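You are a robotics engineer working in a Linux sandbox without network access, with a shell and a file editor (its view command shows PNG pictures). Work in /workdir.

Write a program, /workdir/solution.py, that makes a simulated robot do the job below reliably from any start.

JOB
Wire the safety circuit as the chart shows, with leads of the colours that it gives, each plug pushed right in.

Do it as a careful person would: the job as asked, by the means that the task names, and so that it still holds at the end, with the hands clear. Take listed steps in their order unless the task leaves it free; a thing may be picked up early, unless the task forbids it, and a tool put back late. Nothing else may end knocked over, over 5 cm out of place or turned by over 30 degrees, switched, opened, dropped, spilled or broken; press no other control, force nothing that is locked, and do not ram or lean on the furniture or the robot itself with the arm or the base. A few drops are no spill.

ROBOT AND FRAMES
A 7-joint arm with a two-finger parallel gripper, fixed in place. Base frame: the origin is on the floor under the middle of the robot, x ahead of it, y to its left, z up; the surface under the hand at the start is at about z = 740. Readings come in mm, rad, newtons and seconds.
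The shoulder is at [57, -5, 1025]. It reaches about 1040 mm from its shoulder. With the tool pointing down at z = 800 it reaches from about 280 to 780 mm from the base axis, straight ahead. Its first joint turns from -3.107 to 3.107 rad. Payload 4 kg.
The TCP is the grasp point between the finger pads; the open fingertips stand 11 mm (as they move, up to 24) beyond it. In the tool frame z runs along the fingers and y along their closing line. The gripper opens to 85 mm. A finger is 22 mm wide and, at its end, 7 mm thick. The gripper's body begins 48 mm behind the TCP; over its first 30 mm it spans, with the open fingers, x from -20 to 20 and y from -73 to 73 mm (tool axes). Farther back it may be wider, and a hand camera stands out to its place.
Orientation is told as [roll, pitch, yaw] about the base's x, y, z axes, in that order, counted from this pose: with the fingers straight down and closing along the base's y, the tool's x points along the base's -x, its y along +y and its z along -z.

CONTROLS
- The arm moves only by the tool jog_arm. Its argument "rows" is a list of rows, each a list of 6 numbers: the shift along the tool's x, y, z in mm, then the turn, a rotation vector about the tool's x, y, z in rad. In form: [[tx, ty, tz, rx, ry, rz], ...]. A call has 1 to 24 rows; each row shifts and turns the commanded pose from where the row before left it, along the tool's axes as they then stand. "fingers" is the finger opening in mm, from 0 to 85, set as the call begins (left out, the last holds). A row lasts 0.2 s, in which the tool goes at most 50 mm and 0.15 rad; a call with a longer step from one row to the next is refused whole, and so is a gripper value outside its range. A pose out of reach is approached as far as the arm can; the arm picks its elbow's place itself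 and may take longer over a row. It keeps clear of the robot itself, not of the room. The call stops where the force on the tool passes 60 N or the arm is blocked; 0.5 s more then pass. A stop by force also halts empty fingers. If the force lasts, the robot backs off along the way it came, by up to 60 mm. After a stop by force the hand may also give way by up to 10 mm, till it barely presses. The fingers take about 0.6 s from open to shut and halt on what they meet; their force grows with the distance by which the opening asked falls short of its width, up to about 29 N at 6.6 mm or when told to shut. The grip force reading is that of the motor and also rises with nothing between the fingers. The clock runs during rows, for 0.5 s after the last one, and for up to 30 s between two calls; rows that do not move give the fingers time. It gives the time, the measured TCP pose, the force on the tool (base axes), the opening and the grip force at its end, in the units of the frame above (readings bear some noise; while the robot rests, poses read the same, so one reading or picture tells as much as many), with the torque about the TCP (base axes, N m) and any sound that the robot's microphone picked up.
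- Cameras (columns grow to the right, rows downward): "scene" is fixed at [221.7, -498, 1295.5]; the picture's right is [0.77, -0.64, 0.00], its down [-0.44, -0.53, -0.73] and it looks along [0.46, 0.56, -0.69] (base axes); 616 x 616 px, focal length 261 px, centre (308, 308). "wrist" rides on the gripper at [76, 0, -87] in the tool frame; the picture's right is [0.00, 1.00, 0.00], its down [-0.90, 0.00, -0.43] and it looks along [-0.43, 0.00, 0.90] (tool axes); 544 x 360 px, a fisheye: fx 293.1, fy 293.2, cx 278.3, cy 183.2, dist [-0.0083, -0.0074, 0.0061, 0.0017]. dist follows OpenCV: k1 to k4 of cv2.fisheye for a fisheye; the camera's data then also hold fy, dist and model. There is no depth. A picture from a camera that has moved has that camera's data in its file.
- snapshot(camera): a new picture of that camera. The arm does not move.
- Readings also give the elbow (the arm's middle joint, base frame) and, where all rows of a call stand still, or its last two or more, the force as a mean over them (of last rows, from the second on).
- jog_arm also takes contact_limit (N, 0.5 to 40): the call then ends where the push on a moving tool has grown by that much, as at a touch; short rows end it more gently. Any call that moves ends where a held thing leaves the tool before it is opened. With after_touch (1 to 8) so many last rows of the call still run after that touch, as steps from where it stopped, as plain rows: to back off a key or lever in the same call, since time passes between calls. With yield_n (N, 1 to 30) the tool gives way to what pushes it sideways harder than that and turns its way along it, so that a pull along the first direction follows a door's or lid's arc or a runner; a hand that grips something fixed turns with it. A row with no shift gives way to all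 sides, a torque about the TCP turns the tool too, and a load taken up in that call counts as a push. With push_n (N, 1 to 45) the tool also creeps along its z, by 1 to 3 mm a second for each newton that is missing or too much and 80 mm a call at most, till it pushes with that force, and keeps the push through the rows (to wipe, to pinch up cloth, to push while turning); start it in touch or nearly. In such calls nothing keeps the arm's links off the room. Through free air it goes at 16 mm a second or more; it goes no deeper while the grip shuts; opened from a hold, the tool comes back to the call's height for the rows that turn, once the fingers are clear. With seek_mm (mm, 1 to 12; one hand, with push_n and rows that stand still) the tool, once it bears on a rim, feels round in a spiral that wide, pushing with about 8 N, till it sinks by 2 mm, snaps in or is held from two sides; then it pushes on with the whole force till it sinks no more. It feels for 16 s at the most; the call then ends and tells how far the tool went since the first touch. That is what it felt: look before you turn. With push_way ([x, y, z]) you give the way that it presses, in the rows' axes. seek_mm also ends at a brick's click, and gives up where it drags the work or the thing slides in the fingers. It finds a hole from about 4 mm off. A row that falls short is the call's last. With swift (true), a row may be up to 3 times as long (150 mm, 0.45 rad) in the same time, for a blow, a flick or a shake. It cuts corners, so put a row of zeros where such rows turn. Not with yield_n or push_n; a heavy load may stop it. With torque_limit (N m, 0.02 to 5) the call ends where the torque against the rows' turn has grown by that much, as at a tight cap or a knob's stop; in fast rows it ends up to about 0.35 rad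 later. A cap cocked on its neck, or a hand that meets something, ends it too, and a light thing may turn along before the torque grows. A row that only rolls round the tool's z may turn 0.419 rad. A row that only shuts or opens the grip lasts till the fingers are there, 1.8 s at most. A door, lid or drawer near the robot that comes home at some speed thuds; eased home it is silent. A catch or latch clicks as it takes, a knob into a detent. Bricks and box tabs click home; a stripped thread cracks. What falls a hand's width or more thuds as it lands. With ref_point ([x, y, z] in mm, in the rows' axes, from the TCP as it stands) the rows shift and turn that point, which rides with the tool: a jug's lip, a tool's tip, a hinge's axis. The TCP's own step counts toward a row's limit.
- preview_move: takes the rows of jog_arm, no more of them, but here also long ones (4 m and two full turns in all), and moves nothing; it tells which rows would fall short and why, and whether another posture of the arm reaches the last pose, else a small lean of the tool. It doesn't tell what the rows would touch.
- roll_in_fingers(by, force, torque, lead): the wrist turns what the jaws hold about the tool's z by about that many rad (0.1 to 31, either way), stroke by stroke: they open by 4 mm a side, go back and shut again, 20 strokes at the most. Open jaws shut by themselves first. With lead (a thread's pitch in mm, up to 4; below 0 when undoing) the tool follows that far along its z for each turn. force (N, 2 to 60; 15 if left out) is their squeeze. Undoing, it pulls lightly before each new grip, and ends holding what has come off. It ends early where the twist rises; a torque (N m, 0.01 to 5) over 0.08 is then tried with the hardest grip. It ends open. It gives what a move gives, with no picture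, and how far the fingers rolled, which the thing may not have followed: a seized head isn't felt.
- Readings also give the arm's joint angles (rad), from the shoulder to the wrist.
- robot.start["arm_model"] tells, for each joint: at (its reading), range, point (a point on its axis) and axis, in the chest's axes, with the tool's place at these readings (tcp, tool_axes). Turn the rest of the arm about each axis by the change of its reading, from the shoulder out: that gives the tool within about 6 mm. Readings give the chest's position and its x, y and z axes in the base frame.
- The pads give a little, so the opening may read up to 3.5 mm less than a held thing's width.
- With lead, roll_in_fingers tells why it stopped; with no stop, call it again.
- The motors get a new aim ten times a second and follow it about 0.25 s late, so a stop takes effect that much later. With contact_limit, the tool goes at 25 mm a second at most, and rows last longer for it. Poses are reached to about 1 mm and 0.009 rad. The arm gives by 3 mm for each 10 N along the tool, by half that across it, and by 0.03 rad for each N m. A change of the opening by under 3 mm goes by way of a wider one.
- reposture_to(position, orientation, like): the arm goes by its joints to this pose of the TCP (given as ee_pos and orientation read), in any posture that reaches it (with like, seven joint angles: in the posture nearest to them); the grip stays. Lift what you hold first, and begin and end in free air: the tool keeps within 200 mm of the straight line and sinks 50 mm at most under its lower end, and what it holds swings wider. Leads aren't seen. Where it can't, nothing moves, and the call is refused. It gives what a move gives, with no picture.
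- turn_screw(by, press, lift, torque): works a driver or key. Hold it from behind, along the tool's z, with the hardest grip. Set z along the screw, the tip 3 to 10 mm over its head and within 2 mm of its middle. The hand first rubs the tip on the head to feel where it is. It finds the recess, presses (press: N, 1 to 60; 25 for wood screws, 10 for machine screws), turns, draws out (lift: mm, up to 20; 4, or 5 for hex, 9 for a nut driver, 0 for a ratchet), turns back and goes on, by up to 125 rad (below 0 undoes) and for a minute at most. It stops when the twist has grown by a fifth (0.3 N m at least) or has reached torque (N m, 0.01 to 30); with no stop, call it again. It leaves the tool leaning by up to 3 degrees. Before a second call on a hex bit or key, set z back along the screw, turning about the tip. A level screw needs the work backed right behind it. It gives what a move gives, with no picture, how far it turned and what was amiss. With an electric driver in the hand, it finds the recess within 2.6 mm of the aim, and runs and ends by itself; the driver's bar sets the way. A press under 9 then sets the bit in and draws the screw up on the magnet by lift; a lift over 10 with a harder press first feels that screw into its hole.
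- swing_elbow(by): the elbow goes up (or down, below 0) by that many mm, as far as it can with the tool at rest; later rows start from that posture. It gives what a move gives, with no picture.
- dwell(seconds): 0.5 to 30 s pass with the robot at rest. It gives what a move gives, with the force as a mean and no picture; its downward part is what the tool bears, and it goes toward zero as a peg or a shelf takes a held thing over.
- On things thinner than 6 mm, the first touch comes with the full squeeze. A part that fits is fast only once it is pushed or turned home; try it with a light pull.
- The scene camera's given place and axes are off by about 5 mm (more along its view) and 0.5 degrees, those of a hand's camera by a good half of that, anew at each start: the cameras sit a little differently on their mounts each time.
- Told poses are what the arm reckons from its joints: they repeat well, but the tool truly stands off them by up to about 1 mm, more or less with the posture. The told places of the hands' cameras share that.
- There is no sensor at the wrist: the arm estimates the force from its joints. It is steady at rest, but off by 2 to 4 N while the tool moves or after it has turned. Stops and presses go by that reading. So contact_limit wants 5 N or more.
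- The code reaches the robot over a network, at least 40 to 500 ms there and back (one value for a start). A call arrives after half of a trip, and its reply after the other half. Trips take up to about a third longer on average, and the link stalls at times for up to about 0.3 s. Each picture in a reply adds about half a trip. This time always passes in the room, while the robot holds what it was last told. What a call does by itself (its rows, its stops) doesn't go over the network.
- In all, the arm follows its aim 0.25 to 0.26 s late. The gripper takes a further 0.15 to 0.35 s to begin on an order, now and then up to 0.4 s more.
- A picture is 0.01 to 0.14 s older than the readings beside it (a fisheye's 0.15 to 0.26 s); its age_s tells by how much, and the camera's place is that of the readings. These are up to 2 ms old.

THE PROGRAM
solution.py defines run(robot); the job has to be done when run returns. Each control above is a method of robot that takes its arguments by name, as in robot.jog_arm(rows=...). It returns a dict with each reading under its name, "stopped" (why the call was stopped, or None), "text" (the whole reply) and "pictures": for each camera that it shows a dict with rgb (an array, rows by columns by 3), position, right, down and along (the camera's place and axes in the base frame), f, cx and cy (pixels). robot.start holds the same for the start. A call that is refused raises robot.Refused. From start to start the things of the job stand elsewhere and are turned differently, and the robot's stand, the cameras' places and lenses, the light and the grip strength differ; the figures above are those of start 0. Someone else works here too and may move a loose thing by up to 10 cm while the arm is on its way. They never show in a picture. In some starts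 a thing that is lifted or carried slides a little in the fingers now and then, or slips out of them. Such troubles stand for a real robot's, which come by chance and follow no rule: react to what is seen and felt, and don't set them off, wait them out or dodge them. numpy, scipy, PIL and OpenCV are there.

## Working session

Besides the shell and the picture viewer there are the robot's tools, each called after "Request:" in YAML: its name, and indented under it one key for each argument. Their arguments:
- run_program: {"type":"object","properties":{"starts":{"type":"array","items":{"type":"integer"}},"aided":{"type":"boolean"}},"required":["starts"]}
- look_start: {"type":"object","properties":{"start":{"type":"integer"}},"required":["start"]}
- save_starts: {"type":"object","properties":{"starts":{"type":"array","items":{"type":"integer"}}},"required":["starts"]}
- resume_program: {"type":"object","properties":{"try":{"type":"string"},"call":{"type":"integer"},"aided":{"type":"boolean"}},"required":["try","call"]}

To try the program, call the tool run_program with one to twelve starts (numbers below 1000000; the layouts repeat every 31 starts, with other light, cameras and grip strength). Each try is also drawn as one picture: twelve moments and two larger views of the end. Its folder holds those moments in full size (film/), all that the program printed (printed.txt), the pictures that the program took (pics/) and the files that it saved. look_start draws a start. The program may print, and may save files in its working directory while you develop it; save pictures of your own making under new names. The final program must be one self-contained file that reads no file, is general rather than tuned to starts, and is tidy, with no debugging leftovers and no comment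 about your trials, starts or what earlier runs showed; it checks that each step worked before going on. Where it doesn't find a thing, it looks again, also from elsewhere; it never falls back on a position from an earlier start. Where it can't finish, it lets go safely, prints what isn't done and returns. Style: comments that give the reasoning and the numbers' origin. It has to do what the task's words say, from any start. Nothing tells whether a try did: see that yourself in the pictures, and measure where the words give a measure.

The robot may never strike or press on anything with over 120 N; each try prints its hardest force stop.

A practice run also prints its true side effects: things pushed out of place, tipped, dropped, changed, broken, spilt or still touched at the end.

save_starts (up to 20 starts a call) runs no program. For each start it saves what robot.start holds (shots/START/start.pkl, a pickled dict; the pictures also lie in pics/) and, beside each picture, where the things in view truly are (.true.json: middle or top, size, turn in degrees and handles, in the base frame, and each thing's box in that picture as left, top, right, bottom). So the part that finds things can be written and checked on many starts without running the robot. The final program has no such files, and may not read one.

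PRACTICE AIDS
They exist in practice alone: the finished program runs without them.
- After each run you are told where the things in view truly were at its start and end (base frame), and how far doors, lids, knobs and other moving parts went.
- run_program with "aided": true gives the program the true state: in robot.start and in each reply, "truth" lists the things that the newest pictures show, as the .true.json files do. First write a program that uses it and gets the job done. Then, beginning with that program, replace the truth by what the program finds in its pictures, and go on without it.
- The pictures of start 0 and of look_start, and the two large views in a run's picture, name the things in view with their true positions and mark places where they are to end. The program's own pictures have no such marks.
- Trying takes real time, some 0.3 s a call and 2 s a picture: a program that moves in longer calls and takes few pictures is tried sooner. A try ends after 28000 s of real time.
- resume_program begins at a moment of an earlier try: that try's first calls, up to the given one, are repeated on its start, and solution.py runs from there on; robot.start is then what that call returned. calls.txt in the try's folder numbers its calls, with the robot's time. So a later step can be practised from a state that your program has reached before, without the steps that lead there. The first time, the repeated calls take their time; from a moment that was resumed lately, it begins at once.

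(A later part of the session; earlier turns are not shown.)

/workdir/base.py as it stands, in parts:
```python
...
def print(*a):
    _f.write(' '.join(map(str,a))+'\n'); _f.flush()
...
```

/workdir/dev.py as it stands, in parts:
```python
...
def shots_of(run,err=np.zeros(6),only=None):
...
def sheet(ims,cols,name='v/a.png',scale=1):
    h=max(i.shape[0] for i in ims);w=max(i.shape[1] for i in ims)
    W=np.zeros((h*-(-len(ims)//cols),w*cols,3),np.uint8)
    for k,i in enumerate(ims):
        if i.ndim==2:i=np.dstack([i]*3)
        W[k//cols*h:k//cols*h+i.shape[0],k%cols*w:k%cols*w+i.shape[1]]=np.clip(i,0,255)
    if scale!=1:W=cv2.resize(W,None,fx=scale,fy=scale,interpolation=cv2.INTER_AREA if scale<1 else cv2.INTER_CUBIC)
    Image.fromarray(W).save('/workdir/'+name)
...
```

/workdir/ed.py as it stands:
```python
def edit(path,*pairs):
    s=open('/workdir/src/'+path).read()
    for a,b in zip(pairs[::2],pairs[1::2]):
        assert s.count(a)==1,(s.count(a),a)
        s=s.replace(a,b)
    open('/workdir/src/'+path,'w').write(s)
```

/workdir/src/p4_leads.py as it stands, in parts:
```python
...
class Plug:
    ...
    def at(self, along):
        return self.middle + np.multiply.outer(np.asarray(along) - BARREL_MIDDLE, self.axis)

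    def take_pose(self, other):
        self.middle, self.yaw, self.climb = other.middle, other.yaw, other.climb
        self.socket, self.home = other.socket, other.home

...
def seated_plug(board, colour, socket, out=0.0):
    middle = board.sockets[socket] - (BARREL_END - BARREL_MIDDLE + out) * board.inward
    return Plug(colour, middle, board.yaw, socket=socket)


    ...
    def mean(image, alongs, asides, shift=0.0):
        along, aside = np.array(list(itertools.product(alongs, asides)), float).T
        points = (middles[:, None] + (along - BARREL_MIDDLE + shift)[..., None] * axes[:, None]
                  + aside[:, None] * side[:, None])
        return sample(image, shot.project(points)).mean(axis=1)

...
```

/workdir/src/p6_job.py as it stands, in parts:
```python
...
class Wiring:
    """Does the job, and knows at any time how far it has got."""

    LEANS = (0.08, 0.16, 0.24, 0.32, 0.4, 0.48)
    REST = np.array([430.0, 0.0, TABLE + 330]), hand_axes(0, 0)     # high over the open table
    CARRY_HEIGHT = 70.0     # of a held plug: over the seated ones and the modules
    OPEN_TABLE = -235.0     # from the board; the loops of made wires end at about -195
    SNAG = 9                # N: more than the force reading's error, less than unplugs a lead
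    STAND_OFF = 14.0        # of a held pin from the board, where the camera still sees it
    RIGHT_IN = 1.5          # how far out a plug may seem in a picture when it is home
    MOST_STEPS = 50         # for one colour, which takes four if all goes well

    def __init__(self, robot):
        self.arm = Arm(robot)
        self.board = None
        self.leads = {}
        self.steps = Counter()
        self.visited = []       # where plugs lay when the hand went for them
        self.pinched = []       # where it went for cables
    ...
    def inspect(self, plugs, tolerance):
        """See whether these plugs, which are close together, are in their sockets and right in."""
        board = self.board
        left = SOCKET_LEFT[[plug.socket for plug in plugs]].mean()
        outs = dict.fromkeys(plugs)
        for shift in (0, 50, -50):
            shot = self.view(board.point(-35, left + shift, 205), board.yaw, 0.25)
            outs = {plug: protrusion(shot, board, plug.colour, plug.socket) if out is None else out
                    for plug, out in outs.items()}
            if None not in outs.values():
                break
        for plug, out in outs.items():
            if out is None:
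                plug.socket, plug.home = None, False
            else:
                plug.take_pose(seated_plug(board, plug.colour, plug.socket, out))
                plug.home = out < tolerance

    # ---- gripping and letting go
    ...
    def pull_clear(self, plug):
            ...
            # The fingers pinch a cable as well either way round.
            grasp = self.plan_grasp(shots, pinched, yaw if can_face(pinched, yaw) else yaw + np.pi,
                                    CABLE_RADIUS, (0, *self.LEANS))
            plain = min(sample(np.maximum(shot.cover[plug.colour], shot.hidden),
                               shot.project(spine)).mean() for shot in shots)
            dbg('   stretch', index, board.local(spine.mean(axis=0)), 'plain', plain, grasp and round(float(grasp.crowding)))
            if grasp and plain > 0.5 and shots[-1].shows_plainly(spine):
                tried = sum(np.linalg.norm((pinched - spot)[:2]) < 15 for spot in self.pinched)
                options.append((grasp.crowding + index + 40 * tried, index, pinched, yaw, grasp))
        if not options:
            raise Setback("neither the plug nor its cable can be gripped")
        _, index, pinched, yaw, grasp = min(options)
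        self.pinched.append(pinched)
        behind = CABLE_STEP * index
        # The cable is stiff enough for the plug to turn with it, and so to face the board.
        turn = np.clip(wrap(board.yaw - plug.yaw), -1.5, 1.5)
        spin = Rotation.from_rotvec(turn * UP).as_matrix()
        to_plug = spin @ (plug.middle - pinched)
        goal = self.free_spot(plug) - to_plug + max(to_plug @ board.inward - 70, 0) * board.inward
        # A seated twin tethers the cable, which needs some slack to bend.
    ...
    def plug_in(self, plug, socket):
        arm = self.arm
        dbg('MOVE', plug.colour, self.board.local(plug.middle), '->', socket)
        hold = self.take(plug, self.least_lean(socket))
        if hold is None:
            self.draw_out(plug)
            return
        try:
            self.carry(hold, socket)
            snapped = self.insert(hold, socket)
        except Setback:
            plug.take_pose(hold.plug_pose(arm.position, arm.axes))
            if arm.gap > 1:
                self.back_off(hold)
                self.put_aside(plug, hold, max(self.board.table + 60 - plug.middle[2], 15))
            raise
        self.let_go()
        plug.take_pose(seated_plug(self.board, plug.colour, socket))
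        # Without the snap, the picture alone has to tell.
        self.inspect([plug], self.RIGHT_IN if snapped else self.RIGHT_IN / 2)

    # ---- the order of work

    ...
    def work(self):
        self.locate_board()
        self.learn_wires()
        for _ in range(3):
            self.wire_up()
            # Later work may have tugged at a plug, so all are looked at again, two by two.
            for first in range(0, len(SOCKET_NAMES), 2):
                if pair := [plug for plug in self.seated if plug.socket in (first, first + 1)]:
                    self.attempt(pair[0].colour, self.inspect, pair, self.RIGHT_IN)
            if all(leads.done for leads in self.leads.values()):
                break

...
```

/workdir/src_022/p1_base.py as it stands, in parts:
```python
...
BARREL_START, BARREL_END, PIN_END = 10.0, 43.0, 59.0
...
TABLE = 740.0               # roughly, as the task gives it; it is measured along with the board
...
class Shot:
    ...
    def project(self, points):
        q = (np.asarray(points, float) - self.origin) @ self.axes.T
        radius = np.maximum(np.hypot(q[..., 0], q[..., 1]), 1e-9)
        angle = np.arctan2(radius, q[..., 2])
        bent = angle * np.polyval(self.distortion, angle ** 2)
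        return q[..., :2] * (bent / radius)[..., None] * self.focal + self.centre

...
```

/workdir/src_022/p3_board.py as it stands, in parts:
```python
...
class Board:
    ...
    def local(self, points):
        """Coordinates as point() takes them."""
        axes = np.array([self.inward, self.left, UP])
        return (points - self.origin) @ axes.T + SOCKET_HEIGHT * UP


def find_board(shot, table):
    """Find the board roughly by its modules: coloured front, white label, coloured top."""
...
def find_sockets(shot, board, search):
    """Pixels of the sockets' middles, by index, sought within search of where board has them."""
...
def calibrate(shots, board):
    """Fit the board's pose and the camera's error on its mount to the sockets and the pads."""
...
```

```bash
cd /workdir && python - <<'E'
import glob,re,numpy as np
for d in sorted(glob.glob('runs/02*')):
    T=open(d+'/log.txt').read();v=eval(re.search(r' CAL (\[.*\])',T)[1])
    S=np.array([eval(m) for m in re.findall(r'SEATED \w+ \d+ (\[.*?\])',T)]);F=np.array([float(m) for m in re.findall(r'SEATED \w+ \d+ \[.*?\] \[\(([-\d.]+)',T)])
    P=np.array([eval(m) for m in re.findall(r'PROBE 0 0 tip (\[.*?\])',T)])
    if abs(np.median(F))>.45 or np.abs(np.median(S,0)[1])>.7: print(d[5:],np.round(v[:3],1),np.round(v[3],4),np.round(v[4:7],1),'out',np.percentile(F,[0,50,95]).round(1),'y',np.median(S,0)[1].round(1),'probe',np.median(P,0).round(1))
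E
grep "SEATED" runs/023_start460/log.txt | tail -16 | cut -c1-80; sed -n 46,114p src/p3_board.py
```

```text
022_start336 [6.442e+02 3.000e-01 7.737e+02] -0.0005 [2.2 3.1 0.3] out [-1.5 -0.8  0.2] y -0.2 probe [ 6.6 -0.1  0.3]
022_start86 [693.    0.  773.5] 0.0008 [0.7 2.9 1.9] out [-1.1 -0.5  0.6] y 0.2 probe [6.8 0.1 0.4]
023_start460 [644.2  -2.2 773.8] -0.0052 [-0.   1.2  0.2] out [-2.1  0.8  1.9] y 1.3 probe [ 6.9  1.3 -0.1]
[1153 1950] SEATED red 1 [-1.72, 1.7, 0.42] [(1.7, 1.0), (1.7, 1.0), (2.9, 0.99)
[1153 1950] SEATED red 0 [-1.81, 1.62, 0.55] [(1.8, 1.0), (1.8, 1.0), (3.0, 0.98
[1155 1952] SEATED yellow 2 [-0.65, 1.33, 0.64] [(0.7, 0.97), (0.6, 0.94), (2.7,
[1155 1952] SEATED yellow 3 [-0.66, 1.6, 0.6] [(0.6, 0.94), (0.6, 0.94), (2.5, 0
[1157 1954] SEATED red 4 [-0.65, 1.56, 0.55] [(0.7, 0.97), (0.7, 0.97), (2.6, 0.
[1157 1954] SEATED yellow 5 [-0.43, 1.71, 0.56] [(0.4, 0.97), (0.5, 0.94), (2.3,
[1159 1956] SEATED red 6 [-0.22, 1.45, 0.53] [(0.2, 1.0), (0.3, 0.97), (2.1, 0.9
[1159 1956] SEATED blue 7 [-0.33, 1.31, 0.38] [(0.3, 1.0), (0.3, 0.97), (1.8, 0.
[1161 1958] SEATED yellow 8 [0.21, 1.25, 0.6] [(-0.2, 0.97), (-0.1, 0.94), (2.4,
[1161 1958] SEATED green 9 [0.09, 0.74, 0.39] [(-0.1, 1.0), (-0.0, 1.0), (1.4, 0
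[1163 1961] SEATED blue 10 [0.08, 1.32, 0.47] [(-0.1, 1.0), (-0.1, 0.97), (1.8, 
[1163 1961] SEATED green 11 [0.15, 1.25, 0.4] [(-0.1, 0.97), (-0.1, 0.97), (1.5,
[1165 1963] SEATED blue 13 [1.34, 1.72, 0.39] [(-1.3, 0.94), (0.3, 0.95), (2.9, 
[1165 1963] SEATED blue 12 [-0.24, 1.37, 0.29] [(0.2, 0.97), (0.3, 0.97), (1.7, 
[1167 1965] SEATED green 14 [0.24, 1.7, 0.36] [(-0.3, 0.94), (-0.2, 0.99), (1.8,
[1167 1965] SEATED green 15 [1.66, 1.4, 0.37] [(-1.7, 0.97), (-0.2, 0.99), (0.9,
def find_sockets(shot, board, search):
    """Pixels of the sockets' middles, by index, sought within search of where board has them."""
    cell = 1 / 3
    radius = np.hypot(*np.meshgrid(*[np.arange(-28, 29) * cell] * 2))
    # A socket is a dark hole inside a dark ring.
    light = ((radius > 2.4) & (radius < 4.6)) | (radius > 7.5)
    pattern = cv2.GaussianBlur(light.astype(np.float32), (0, 0), 1.7)
    half = int(search / cell)
    offsets = np.arange(-half - 28, half + 29) * cell
    found = {}
    for index, socket in enumerate(board.sockets):
        if not shot.shows(socket, margin=20):
            continue
        face, = shot.flatten([shot.value], grid(socket, UP, offsets, board.left, offsets))
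        score = cv2.matchTemplate(face, pattern, cv2.TM_CCOEFF_NORMED)
        i, j = np.unravel_index(score.argmax(), score.shape)
        if score[i, j] > 0.72 and 0 < i < 2 * half and 0 < j < 2 * half:
            up = i - half + peak_offset(*score[i - 1:i + 2, j])
            left = j - half + peak_offset(*score[i, j - 1:j + 2])
            found[index] = shot.project(socket + cell * (up * UP + left * board.left))
    return found


def find_pad_edges(shots):
    """Points on the open pads' outline: where they are, where they show, and the edges' normals."""
    shot = shots[0]
    # The dark fingers stay put in the picture while the background changes.
    lightest = np.max([each.value / np.median(each.value) for each in shots], axis=0).clip(0, 1)
    edges = [((-6, 42.5, 10.8), (5, 42.5, 10.8)),           # the pad's end, in the tool's axes
             ((-10.2, 42.5, 6), (-10.2, 42.5, -10)),        # its far side
             ((11, 44.5, 7.0), (11, 48, 7.0))]              # its near corner
    position, axes = shot.tool
    points = np.array([np.linspace(*edge, 6) * [1, side, 1] for edge in edges for side in (1, -1)])
    points = position + points @ axes.T
    pixels = shot.project(points)
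    normals = unit(np.gradient(pixels, axis=1))[..., ::-1] * [1, -1]
    offsets = np.arange(-7, 7, 0.1)
    profiles = sample(lightest, pixels[:, :, None] + offsets[:, None] * normals[:, :, None])
    steepness = np.abs(ndimage.gaussian_filter1d(profiles, 7, order=1))
    found = pixels + offsets[steepness.argmax(axis=-1), None] * normals
    return points, found, normals


def calibrate(shots, board):
    """Fit the board's pose and the camera's error on its mount to the sockets and the pads."""
    guess = np.r_[np.zeros(6), board.origin, board.yaw, np.zeros(3 * len(shots))]
    # The pads are so near that they can only be found once the mount is roughly known.
    for search, pad_weight in ((14, 0), (5, 2), (5, 2)):
        seen = [find_sockets(shot, board, search) for shot in shots]
        pad_points, pad_pixels, pad_normals = find_pad_edges(shots)

        def misfit(x):
            sockets = Board(x[6:9], x[9]).sockets
            # The mount is off by about 3 mm and 0.3 degrees, each told pose by some tenths of a mm.
            parts = [x[:3] / 4, x[3:6] / 0.007, x[10:] / 0.3]
            for shot, found, slip in zip(shots, seen, x[10:].reshape(-1, 3)):
                shot.correct(x[:6])
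                if found:
                    pixels = shot.project(sockets[list(found)] + slip)
                    parts.append((pixels - list(found.values())).ravel() / 0.2)
            off_edge = np.sum((shots[0].project(pad_points) - pad_pixels) * pad_normals, axis=-1)
            return np.concatenate(parts + [pad_weight * off_edge.ravel()])

        guess = least_squares(misfit, guess, loss="soft_l1", x_scale="jac").x
        errors = misfit(guess)
        board = Board(guess[6:9], guess[9])
    if sum(len(found) >= 3 for found in seen) < 4 or np.median(np.abs(errors)) > 2:
        return None
    return board, guess[:6]
```

```bash
cd /workdir && head -12 runs/023_start460/log.txt | cut -c1-150; cat > t20.py <<'E'
from dev import *
for run in sys.argv[1:]:
    S=list(shots_of(run,only=range(16)).values())[:6];b0=find_board(S[0],TABLE);b,e=calibrate(S,b0);print(run,b0.origin.round(1),round(b0.yaw,4),b.origin.round(1),round(b.yaw,4),e.round(4))
    for s in S:
        f=find_sockets(s,b,5);r=s.project(b.sockets[list(f)])-np.reshape(list(f.values()),(-1,2))
        print('  ',list(f),r.mean(0).round(2) if f else '',r.std(0).round(2) if f else '')
sheet([s.rgb for s in S],3,'v/cal.png',.8)
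E
python t20.py 023_start429 023_start460
```

```text
[1 3]   . jog 12  [442.7, -88.7, 1095.4] [0.0, -0.002, 1.572] F [-0.8, 1.1, -0.4] g 85.3 j7 -1.25  
[2 7]   . jog 15 {'fingers': 85} [567.3, 40.2, 1048.6] [0.003, 0.438, -3.142] F [0.0, -0.7, 1.9] g 85.3 j7 -0.12  
[4 11]   . jog 10 {'fingers': 85} [541.1, 200.0, 804.8] [0.0, 0.597, 3.14] F [0.6, 2.0, 0.2] g 85.3 j7 -0.87  
[6 14]   . jog 9 {'fingers': 85} [514.2, 37.3, 807.8] [0.004, 0.452, -2.342] F [1.9, 4.0, 0.3] g 85.3 j7 -1.04  
[8 16]   . jog 7 {'fingers': 85} [541.9, -0.2, 804.5] [0.002, 0.604, 3.14] F [0.4, 2.9, 0.0] g 85.3 j7 -0.55  
[10 19]   . jog 7 {'fingers': 85} [514.4, -35.8, 808.0] [-0.007, 0.449, 2.342] F [1.2, 3.3, 0.4] g 85.3 j7 -0.9  
[12 21]   . jog 9 {'fingers': 85} [540.7, -200.9, 805.2] [0.004, 0.6, -3.138] F [0.9, 1.8, 0.4] g 85.3 j7 -0.46  
[13 21] CAL [644.2160495041463, -2.2014581783625213, 773.8140614312521, -0.005198376671100909, -0.041102016974099834, 1.2245197626868922, 0.1671282482
[14 25]   . jog 11 {'fingers': 85} [686.1, -1.4, 1023.9] [0.003, 0.819, 3.14] F [-0.9, 2.8, -0.1] g 85.3 j7 -0.72  
[15 25] CHART [('red', 0, 4), ('red', 1, 6), ('yellow', 2, 5), ('yellow', 3, 8), ('blue', 7, 12), ('green', 9, 14), ('blue', 10, 13), ('green', 11, 15
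[16 28]   . jog 9 {'fingers': 85} [467.0, -1.7, 1074.6] [-0.005, 0.298, 3.134] F [0.2, 2.8, -0.6] g 85.3 j7 -0.06  
[17 28]    found red [(1.76, [546.0, 287.0, 746.0], 20), (1.76, [560.0, 247.0, 746.0], 18), (1.7, [574.0, 348.0, 746.0], 12), (1.64, [566.0, 387.0, 74
023_start429 [644.9   3.1 774. ] 0.0 [6.44e+02 1.00e-01 7.74e+02] -0.0006 [ 2.4308e+00  3.6040e-01 -2.1552e+00  2.0000e-04  1.5000e-03 -5.3000e-03]
   []  
   [0, 1, 2, 3, 4, 5, 6, 7] [-0.16  0.1 ] [0.11 0.1 ]
   [5, 6, 7, 8, 9] [-0.26  0.11] [0.03 0.03]
   [2, 3, 4, 5, 6, 7, 8, 9, 10, 11, 12] [0.39 0.05] [0.11 0.16]
   [5, 6, 7, 8, 9, 10] [-0.34 -0.3 ] [0.05 0.08]
   [8, 9, 10, 11, 12, 13, 14, 15] [-0.21 -0.03] [0.07 0.15]
023_start460 [6.46e+02 2.00e-01 7.74e+02] 0.0 [644.2  -2.2 773.8] -0.0052 [-4.1100e-02  1.2245e+00  1.6710e-01  2.1000e-03 -2.0000e-04  1.6000e-03]
   []  
   [0, 1, 2, 3, 4, 5, 6] [ 0.76 -0.85] [0.19 0.08]
   [5, 6, 7, 8, 9] [-0.76  0.29] [0.04 0.1 ]
   [2, 3, 4, 5, 6, 7, 8, 9, 10, 11, 12] [-0.27  0.15] [0.09 0.08]
   [5, 6, 7, 8, 9] [ 0.59 -1.36] [0.25 0.1 ]
   [8, 9, 10, 11, 12, 13, 14, 15] [-0.66  0.1 ] [0.19 0.25]
```

```bash
cd /workdir && cp -r src src_023 && python - <<'E'
from ed import edit
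edit('p6_job.py',
'''    RIGHT_IN = 1.5          # how far out a plug may seem in a picture when it is home
''','''    SNAP_DEPTH = 3.0        # a plug that has not snapped home stands out by more than this
''',
'''        """See whether these plugs, which are close together, are in their sockets and right in."""
''','''        """See whether these plugs, which are close together, are in their sockets and right in.

        The tolerance counts from where a plug was last seen, which cancels the arm's own error.
        """
''',
'''                plug.take_pose(seated_plug(board, plug.colour, plug.socket, out))
                plug.home = out < tolerance
''','''                before = max(-board.local(plug.at(BARREL_END))[0], 0)
                home = plug.home and out < before + tolerance
                plug.take_pose(seated_plug(board, plug.colour, plug.socket, out))
                plug.home = home
''',
'''        plug.take_pose(seated_plug(self.board, plug.colour, socket))
        # Without the snap, the picture alone has to tell.
        self.inspect([plug], self.RIGHT_IN if snapped else self.RIGHT_IN / 2)
''','''        plug.take_pose(seated_plug(self.board, plug.colour, socket))
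        plug.home = True
        # Without the snap, the picture alone has to bear that out.
        self.inspect([plug], self.SNAP_DEPTH if snapped else self.SNAP_DEPTH / 4)
''',
'''self.inspect, pair, self.RIGHT_IN)''','''self.inspect, pair, self.SNAP_DEPTH / 2)''',
'''index, pinched, yaw, grasp))''','''index, pinched, grasp))''',
'''_, index, pinched, yaw, grasp = min''','''_, index, pinched, grasp = min''')
E
grep -n RIGHT_IN src/*; cat inject.py; EXTRA=inject.py ./mk.sh
```

```text
# ===== development only: lose or loosen the plug now and then while it is carried
_follow = Arm.follow
_rng = [None]
_PD, _PS = 0.08, 0.25
def _lossy(self, poses, step=45, wait=0, pressing=False, **options):
    if _rng[0] is None:
        _rng[0] = np.random.default_rng(int(abs(self.robot.start["ee_pos"][0] * 1000 + self.robot.start["ee_pos"][1] * 10)) + 1)
    if len(poses) == 4 and options.get("contact_limit") == 9 and 11 < self.gap < 14 and (u := _rng[0].random()) < _PD + _PS:
        rows = self._rows(poses, step)
        k = min(int(_rng[0].integers(2, len(rows) + 1)), 24)
        self.robot.jog_arm(rows=rows[:k], **options)
        g = 18 if u < _PD else float(_rng[0].uniform(12.3, 13.2))
        self.robot.jog_arm(rows=[[0.0] * 6], fingers=g)
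        self._note(self.robot.jog_arm(rows=[[0.0] * 6] * 2, fingers=0))
        self._aim = self.position, self.axes
        dbg('INJECT', g, k, len(rows), self.position, self.gap)
        if self.gap < 1:
            return False
        r = self.robot.jog_arm(rows=(rows[k:] + [[0.0] * 6])[:24], **options); self._note(r); self._aim = self.position, self.axes
        return not r["stopped"]
    return _follow(self, poses, step, wait, pressing, **options)
Arm.follow = _lossy
1761 solution.py
```

Request:
run_program:
  starts: [63,34,60,41,68,76]

```text
start 63: the program ran to its end; ended at 1652 s after 1009 calls; force stops 0; side effects: none; picture: runs/024_start63/film.png
truly, at the start (base frame, mm): red lead middle [370.0, 339.0, 743.0]; red plug middle [462.0, 407.0, 746.0], turned -64.0 degrees; red plug middle [479.0, 371.0, 746.0], turned -64.0 degrees; red lead middle [450.0, 340.0, 746.0]; red plug middle [566.0, 335.0, 746.0], turned -116.0 degrees; red plug middle [549.0, 299.0, 746.0], turned -116.0 degrees; yellow lead middle [450.0, 178.0, 743.0]; yellow plug middle [555.0, 224.0, 746.0], turned -77.0 degrees; yellow plug middle [564.0, 185.0, 746.0], turned -77.0 degrees; yellow lead middle [452.0, 117.0, 743.0]; yellow plug middle [564.0, 141.0, 746.0], turned -88.0 degrees; yellow plug middle [565.0, 101.0, 746.0], turned -88.0 degrees; blue lead middle [452.0, 20.0, 746.0]; blue plug middle [563.0, 47.0, 746.0], turned -83.0 degrees; blue plug middle [564.0, 28.0, 746.0], turned -82.0 degrees; blue lead middle [486.0, -25.0, 748.0]
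truly, at the end (base frame, mm): red lead middle [528.0, 253.0, 759.0]; red plug middle [630.0, 339.0, 774.0], turned -90.0 degrees; red plug middle [630.0, 169.0, 774.0], turned -90.0 degrees; red lead middle [535.0, 198.0, 762.0]; red plug middle [630.0, 305.0, 774.0], turned -90.0 degrees; red plug middle [630.0, 101.0, 774.0], turned -90.0 degrees; yellow lead middle [522.0, 193.0, 757.0]; yellow plug middle [630.0, 252.0, 774.0], turned -90.0 degrees; yellow plug middle [630.0, 135.0, 774.0], turned -90.0 degrees; yellow lead middle [529.0, 127.0, 763.0]; yellow plug middle [630.0, 218.0, 774.0], turned -90.0 degrees; yellow plug middle [630.0, 33.0, 774.0], turned -90.0 degrees; blue lead middle [530.0, -32.0, 760.0]; blue plug middle [630.0, 67.0, 774.0], turned -90.0 degrees; blue plug middle [630.0, -118.0, 774.0], turned -90.0 degrees; blue lead middle [532.0, -98.0, 760.0]
With a blue lead, the plug slipped on the way.
With a red lead, the plug slipped on the way.
With a red lead, the plug slipped on the way.
With a yellow lead, the plug slipped on the way.
With a yellow lead, the plug slipped on the way.
With a green lead, the plug slipped on the way.
With a green lead, the plug is no longer where it was seen.
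With a green lead, neither the plug nor its cable can be gripped.
With a green lead, the plug is no longer where it was seen.
With a green lead, neither the plug nor its cable can be gripped.
With a green lead, the plug is no longer where it was seen.
With a green lead, the plug is no longer where it was seen.
With a green lead, neither the plug nor its cable can be gripped.
With a green lead, the plug is no longer where it was seen.
With a green lead, neither the plug nor its cable can be gripped.
With a green lead, the plug is no longer where it was seen.
With a green lead, the plug is no longer where it was seen.
With a green lead, the hand did not get there.
With a green lead, the hand was stopped on its way.
With a green lead, the plug is no longer where it was seen.
With a green lead, the plug is no longer where it was seen.
With a green lead, the plug slipped on the way.
With a green lead, the fingers did not shut on what they went for.
All wires are made, and each plug was seen to be right in.

start 34: the program ran to its end; ended at 965 s after 515 calls; force stops 0; side effects: none; picture: runs/024_start34/film.png
truly, at the start (base frame, mm): red lead middle [592.0, 382.0, 743.0]; red plug middle [704.0, 360.0, 746.0], turned -111.0 degrees; red plug middle [689.0, 323.0, 746.0], turned -111.0 degrees; red lead middle [390.0, 183.0, 745.0]; red plug middle [503.0, 212.0, 746.0], turned -82.0 degrees; red plug middle [500.0, 179.0, 746.0], turned -85.0 degrees; yellow lead middle [405.0, 139.0, 743.0]; yellow plug middle [519.0, 121.0, 746.0], turned -109.0 degrees; yellow plug middle [504.0, 85.0, 746.0], turned -104.0 degrees; yellow lead middle [416.0, -1.0, 743.0]; yellow plug middle [529.0, 17.0, 746.0], turned -91.0 degrees; yellow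 plug middle [528.0, -23.0, 746.0], turned -91.0 degrees; blue lead middle [405.0, -112.0, 743.0]; blue plug middle [511.0, -67.0, 746.0], turned -77.0 degrees; blue plug middle [520.0, -106.0, 746.0], turned -77.0 degrees; blue lead middle [387.0, -233.0, 743.0]
truly, at the end (base frame, mm): red lead middle [527.0, 153.0, 761.0]; red plug middle [630.0, 239.0, 774.0], turned -90.0 degrees; red plug middle [630.0, 69.0, 774.0], turned -90.0 degrees; red lead middle [533.0, 103.0, 762.0]; red plug middle [630.0, 205.0, 774.0], turned -90.0 degrees; red plug middle [630.0, 1.0, 774.0], turned -90.0 degrees; yellow lead middle [522.0, 93.0, 758.0]; yellow plug middle [630.0, 152.0, 774.0], turned -90.0 degrees; yellow plug middle [630.0, 35.0, 774.0], turned -90.0 degrees; yellow lead middle [529.0, 27.0, 763.0]; yellow plug middle [630.0, 118.0, 774.0], turned -90.0 degrees; yellow plug middle [631.0, -67.0, 774.0], turned -90.0 degrees; blue lead middle [529.0, -131.0, 766.0]; blue plug middle [630.0, -33.0, 774.0], turned -89.0 degrees; blue plug middle [631.0, -218.0, 774.0], turned -90.0 degrees; blue lead middle [522.0, -193.0, 757.0]
With a red lead, the plug slipped on the way.
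With a blue lead, the plug slipped on the way.
With a blue lead, the plug slipped on the way.
All wires are made, and each plug was seen to be right in.

start 60: the program ran to its end; ended at 871 s after 501 calls; force stops 0; side effects: none; picture: runs/024_start60/film.png
truly, at the start (base frame, mm): red lead middle [429.0, 409.0, 743.0]; red plug middle [535.0, 454.0, 746.0], turned -78.0 degrees; red plug middle [540.0, 422.0, 746.0], turned -71.0 degrees; red lead middle [483.0, 400.0, 745.0]; red plug middle [593.0, 369.0, 746.0], turned -116.0 degrees; red plug middle [576.0, 334.0, 746.0], turned -116.0 degrees; yellow lead middle [418.0, 292.0, 743.0]; yellow plug middle [533.0, 284.0, 746.0], turned -104.0 degrees; yellow plug middle [523.0, 245.0, 746.0], turned -104.0 degrees; yellow lead middle [438.0, 156.0, 743.0]; yellow plug middle [554.0, 169.0, 746.0], turned -88.0 degrees; yellow plug middle [546.0, 135.0, 746.0], turned -92.0 degrees; blue lead middle [472.0, 65.0, 743.0]; blue plug middle [583.0, 45.0, 746.0], turned -108.0 degrees; blue plug middle [574.0, 7.0, 746.0], turned -113.0 degrees; blue lead middle [475.0, -55.0, 743.0]
truly, at the end (base frame, mm): red lead middle [528.0, 301.0, 758.0]; red plug middle [631.0, 389.0, 774.0], turned -90.0 degrees; red plug middle [630.0, 219.0, 774.0], turned -90.0 degrees; red lead middle [533.0, 253.0, 763.0]; red plug middle [630.0, 355.0, 774.0], turned -90.0 degrees; red plug middle [630.0, 151.0, 774.0], turned -90.0 degrees; yellow lead middle [522.0, 243.0, 758.0]; yellow plug middle [630.0, 302.0, 774.0], turned -90.0 degrees; yellow plug middle [630.0, 185.0, 774.0], turned -90.0 degrees; yellow lead middle [529.0, 177.0, 762.0]; yellow plug middle [630.0, 268.0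, 774.0], turned -90.0 degrees; yellow plug middle [630.0, 83.0, 774.0], turned -90.0 degrees; blue lead middle [529.0, 25.0, 763.0]; blue plug middle [630.0, 117.0, 774.0], turned -90.0 degrees; blue plug middle [630.0, -68.0, 774.0], turned -90.0 degrees; blue lead middle [522.0, -43.0, 757.0]
With a red lead, the plug slipped on the way.
With a yellow lead, the plug slipped on the way.
With a blue lead, the plug slipped on the way.
All wires are made, and each plug was seen to be right in.

start 41: the program ran to its end; ended at 1317 s after 642 calls; force stops 0; side effects: none; picture: runs/024_start41/film.png
truly, at the start (base frame, mm): red lead middle [538.0, 528.0, 743.0]; red plug middle [650.0, 505.0, 746.0], turned -112.0 degrees; red plug middle [635.0, 468.0, 746.0], turned -112.0 degrees; red lead middle [508.0, 335.0, 743.0]; red plug middle [619.0, 364.0, 746.0], turned -86.0 degrees; red plug middle [622.0, 324.0, 746.0], turned -86.0 degrees; yellow lead middle [469.0, 279.0, 743.0]; yellow plug middle [583.0, 283.0, 746.0], turned -98.0 degrees; yellow plug middle [578.0, 244.0, 746.0], turned -98.0 degrees; yellow lead middle [485.0, 108.0, 743.0]; yellow plug middle [595.0, 140.0, 746.0], turned -84.0 degrees; yellow plug middle [599.0, 100.0, 746.0], turned -84.0 degrees; blue lead middle [529.0, 26.0, 743.0]; blue plug middle [642.0, 45.0, 746.0], turned -91.0 degrees; blue plug middle [642.0, 5.0, 746.0], turned -91.0 degrees; blue lead middle [422.0, -17.0, 743.0]
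truly, at the end (base frame, mm): red lead middle [577.0, 303.0, 761.0]; red plug middle [680.0, 389.0, 774.0], turned -90.0 degrees; red plug middle [680.0, 220.0, 774.0], turned -91.0 degrees; red lead middle [583.0, 253.0, 761.0]; red plug middle [680.0, 355.0, 774.0], turned -90.0 degrees; red plug middle [680.0, 151.0, 774.0], turned -90.0 degrees; yellow lead middle [572.0, 243.0, 756.0]; yellow plug middle [680.0, 302.0, 774.0], turned -90.0 degrees; yellow plug middle [680.0, 185.0, 774.0], turned -90.0 degrees; yellow lead middle [580.0, 178.0, 760.0]; yellow plug middle [680.0, 268.0, 774.0], turned -90.0 degrees; yellow plug middle [680.0, 83.0, 774.0], turned -90.0 degrees; blue lead middle [579.0, 24.0, 760.0]; blue plug middle [680.0, 117.0, 774.0], turned -90.0 degrees; blue plug middle [680.0, -68.0, 774.0], turned -90.0 degrees; blue lead middle [572.0, -38.0, 761.0]
With a yellow lead, the plug slipped on the way.
With a red lead, the plug slipped on the way.
With a green lead, the plug slipped on the way.
With a green lead, the plug slipped on the way.
With a green lead, the plug slipped on the way.
With a green lead, the plug slipped on the way.
With a green lead, the plug slipped on the way.
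All wires are made, and each plug was seen to be right in.

start 68: the program ran to its end; ended at 1145 s after 682 calls; force stops 0; side effects: none; picture: runs/024_start68/film.png
truly, at the start (base frame, mm): red lead middle [437.0, 475.0, 743.0]; red plug middle [551.0, 475.0, 746.0], turned -100.0 degrees; red plug middle [544.0, 436.0, 746.0], turned -100.0 degrees; red lead middle [470.0, 365.0, 743.0]; red plug middle [584.0, 359.0, 746.0], turned -103.0 degrees; red plug middle [574.0, 320.0, 746.0], turned -103.0 degrees; yellow lead middle [457.0, 239.0, 744.0]; yellow plug middle [569.0, 276.0, 746.0], turned -80.0 degrees; yellow plug middle [568.0, 234.0, 746.0], turned -83.0 degrees; yellow lead middle [471.0, 192.0, 744.0]; yellow plug middle [580.0, 160.0, 746.0], turned -113.0 degrees; yellow plug middle [566.0, 128.0, 746.0], turned -114.0 degrees; blue lead middle [445.0, 40.0, 743.0]; blue plug middle [559.0, 37.0, 746.0], turned -101.0 degrees; blue plug middle [552.0, -2.0, 746.0], turned -101.0 degrees; blue lead middle [418.0, -73.0, 743.0]
truly, at the end (base frame, mm): red lead middle [531.0, 293.0, 764.0]; red plug middle [630.0, 389.0, 774.0], turned -90.0 degrees; red plug middle [630.0, 219.0, 774.0], turned -90.0 degrees; red lead middle [533.0, 257.0, 763.0]; red plug middle [630.0, 355.0, 774.0], turned -90.0 degrees; red plug middle [630.0, 151.0, 774.0], turned -90.0 degrees; yellow lead middle [522.0, 244.0, 757.0]; yellow plug middle [630.0, 302.0, 774.0], turned -90.0 degrees; yellow plug middle [630.0, 186.0, 774.0], turned -90.0 degrees; yellow lead middle [531.0, 176.0, 757.0]; yellow plug middle [630.0, 268.0, 774.0], turned -90.0 degrees; yellow plug middle [630.0, 83.0, 774.0], turned -90.0 degrees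; blue lead middle [528.0, 24.0, 763.0]; blue plug middle [630.0, 117.0, 774.0], turned -90.0 degrees; blue plug middle [631.0, -68.0, 774.0], turned -90.0 degrees; blue lead middle [522.0, -43.0, 758.0]
With a yellow lead, the plug slipped on the way.
With a red lead, the plug slipped on the way.
With a red lead, the plug slipped on the way.
With a red lead, the plug slipped on the way.
With a blue lead, the plug slipped on the way.
With a blue lead, the plug slipped on the way.
With a green lead, the plug slipped on the way.
With a blue lead, the plug slipped on the way.
With a blue lead, the plug slipped on the way.
With a blue lead, the plug slipped on the way.
With a blue lead, the plug slipped on the way.
With a blue lead, the plug slipped on the way.
All wires are made, and each plug was seen to be right in.

start 76: the program ran to its end; ended at 1437 s after 734 calls; force stops 0; side effects: none; picture: runs/024_start76/film.png
truly, at the start (base frame, mm): red lead middle [440.0, 411.0, 743.0]; red plug middle [553.0, 428.0, 746.0], turned -92.0 degrees; red plug middle [552.0, 388.0, 746.0], turned -92.0 degrees; red lead middle [401.0, 349.0, 743.0]; red plug middle [514.0, 330.0, 746.0], turned -110.0 degrees; red plug middle [500.0, 292.0, 746.0], turned -110.0 degrees; yellow lead middle [430.0, 241.0, 743.0]; yellow plug middle [544.0, 242.0, 746.0], turned -100.0 degrees; yellow plug middle [537.0, 203.0, 746.0], turned -100.0 degrees; yellow lead middle [420.0, 38.0, 744.0]; yellow plug middle [532.0, 72.0, 746.0], turned -82.0 degrees; yellow plug middle [531.0, 39.0, 746.0], turned -81.0 degrees; blue lead middle [428.0, -14.0, 744.0]; blue plug middle [541.0, -8.0, 746.0], turned -97.0 degrees; blue plug middle [539.0, -48.0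, 746.0], turned -96.0 degrees; blue lead middle [441.0, -120.0, 743.0]
truly, at the end (base frame, mm): red lead middle [527.0, 253.0, 761.0]; red plug middle [630.0, 339.0, 774.0], turned -90.0 degrees; red plug middle [630.0, 169.0, 774.0], turned -90.0 degrees; red lead middle [532.0, 201.0, 762.0]; red plug middle [630.0, 305.0, 774.0], turned -89.0 degrees; red plug middle [630.0, 101.0, 774.0], turned -90.0 degrees; yellow lead middle [522.0, 193.0, 757.0]; yellow plug middle [630.0, 252.0, 774.0], turned -90.0 degrees; yellow plug middle [630.0, 135.0, 774.0], turned -90.0 degrees; yellow lead middle [530.0, 126.0, 759.0]; yellow plug middle [630.0, 218.0, 774.0], turned -90.0 degrees; yellow plug middle [630.0, 33.0, 774.0], turned -90.0 degrees; blue lead middle [532.0, -26.0, 758.0]; blue plug middle [630.0, 67.0, 774.0], turned -90.0 degrees; blue plug middle [630.0, -118.0, 774.0], turned -90.0 degrees; blue lead middle [522.0, -94.0, 758.0]
With a yellow lead, the plug slipped on the way.
With a yellow lead, the plug slipped on the way.
With a yellow lead, the plug slipped on the way.
With a blue lead, the plug slipped on the way.
With a blue lead, the plug slipped on the way.
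With a blue lead, the plug slipped on the way.
With a blue lead, the plug slipped on the way.
With a blue lead, the plug slipped on the way.
With a red lead, the plug slipped on the way.
With a red lead, the plug slipped on the way.
With a red lead, the plug slipped on the way.
With a red lead, the plug slipped on the way.
With a red lead, the plug slipped on the way.
All wires are made, and each plug was seen to be right in.
```

```bash
cd /workdir && cat mk.sh && ./mk.sh final && wc -l solution.py && awk 'length>100' solution.py | head; grep -n -i "dbg\|inject\|pickle\|open(" solution.py | head
```

```text
#!/bin/bash
# ./mk.sh [final] ; EXTRA=file appends a test run()
if [ "$1" = final ]; then cat src/p*.py | grep -v '^\s*dbg(' > solution.py; else cat src/p*.py $EXTRA src/hook.py > solution.py; fi
python -m py_compile solution.py && wc -l solution.py
1688 solution.py
1688 solution.py
```

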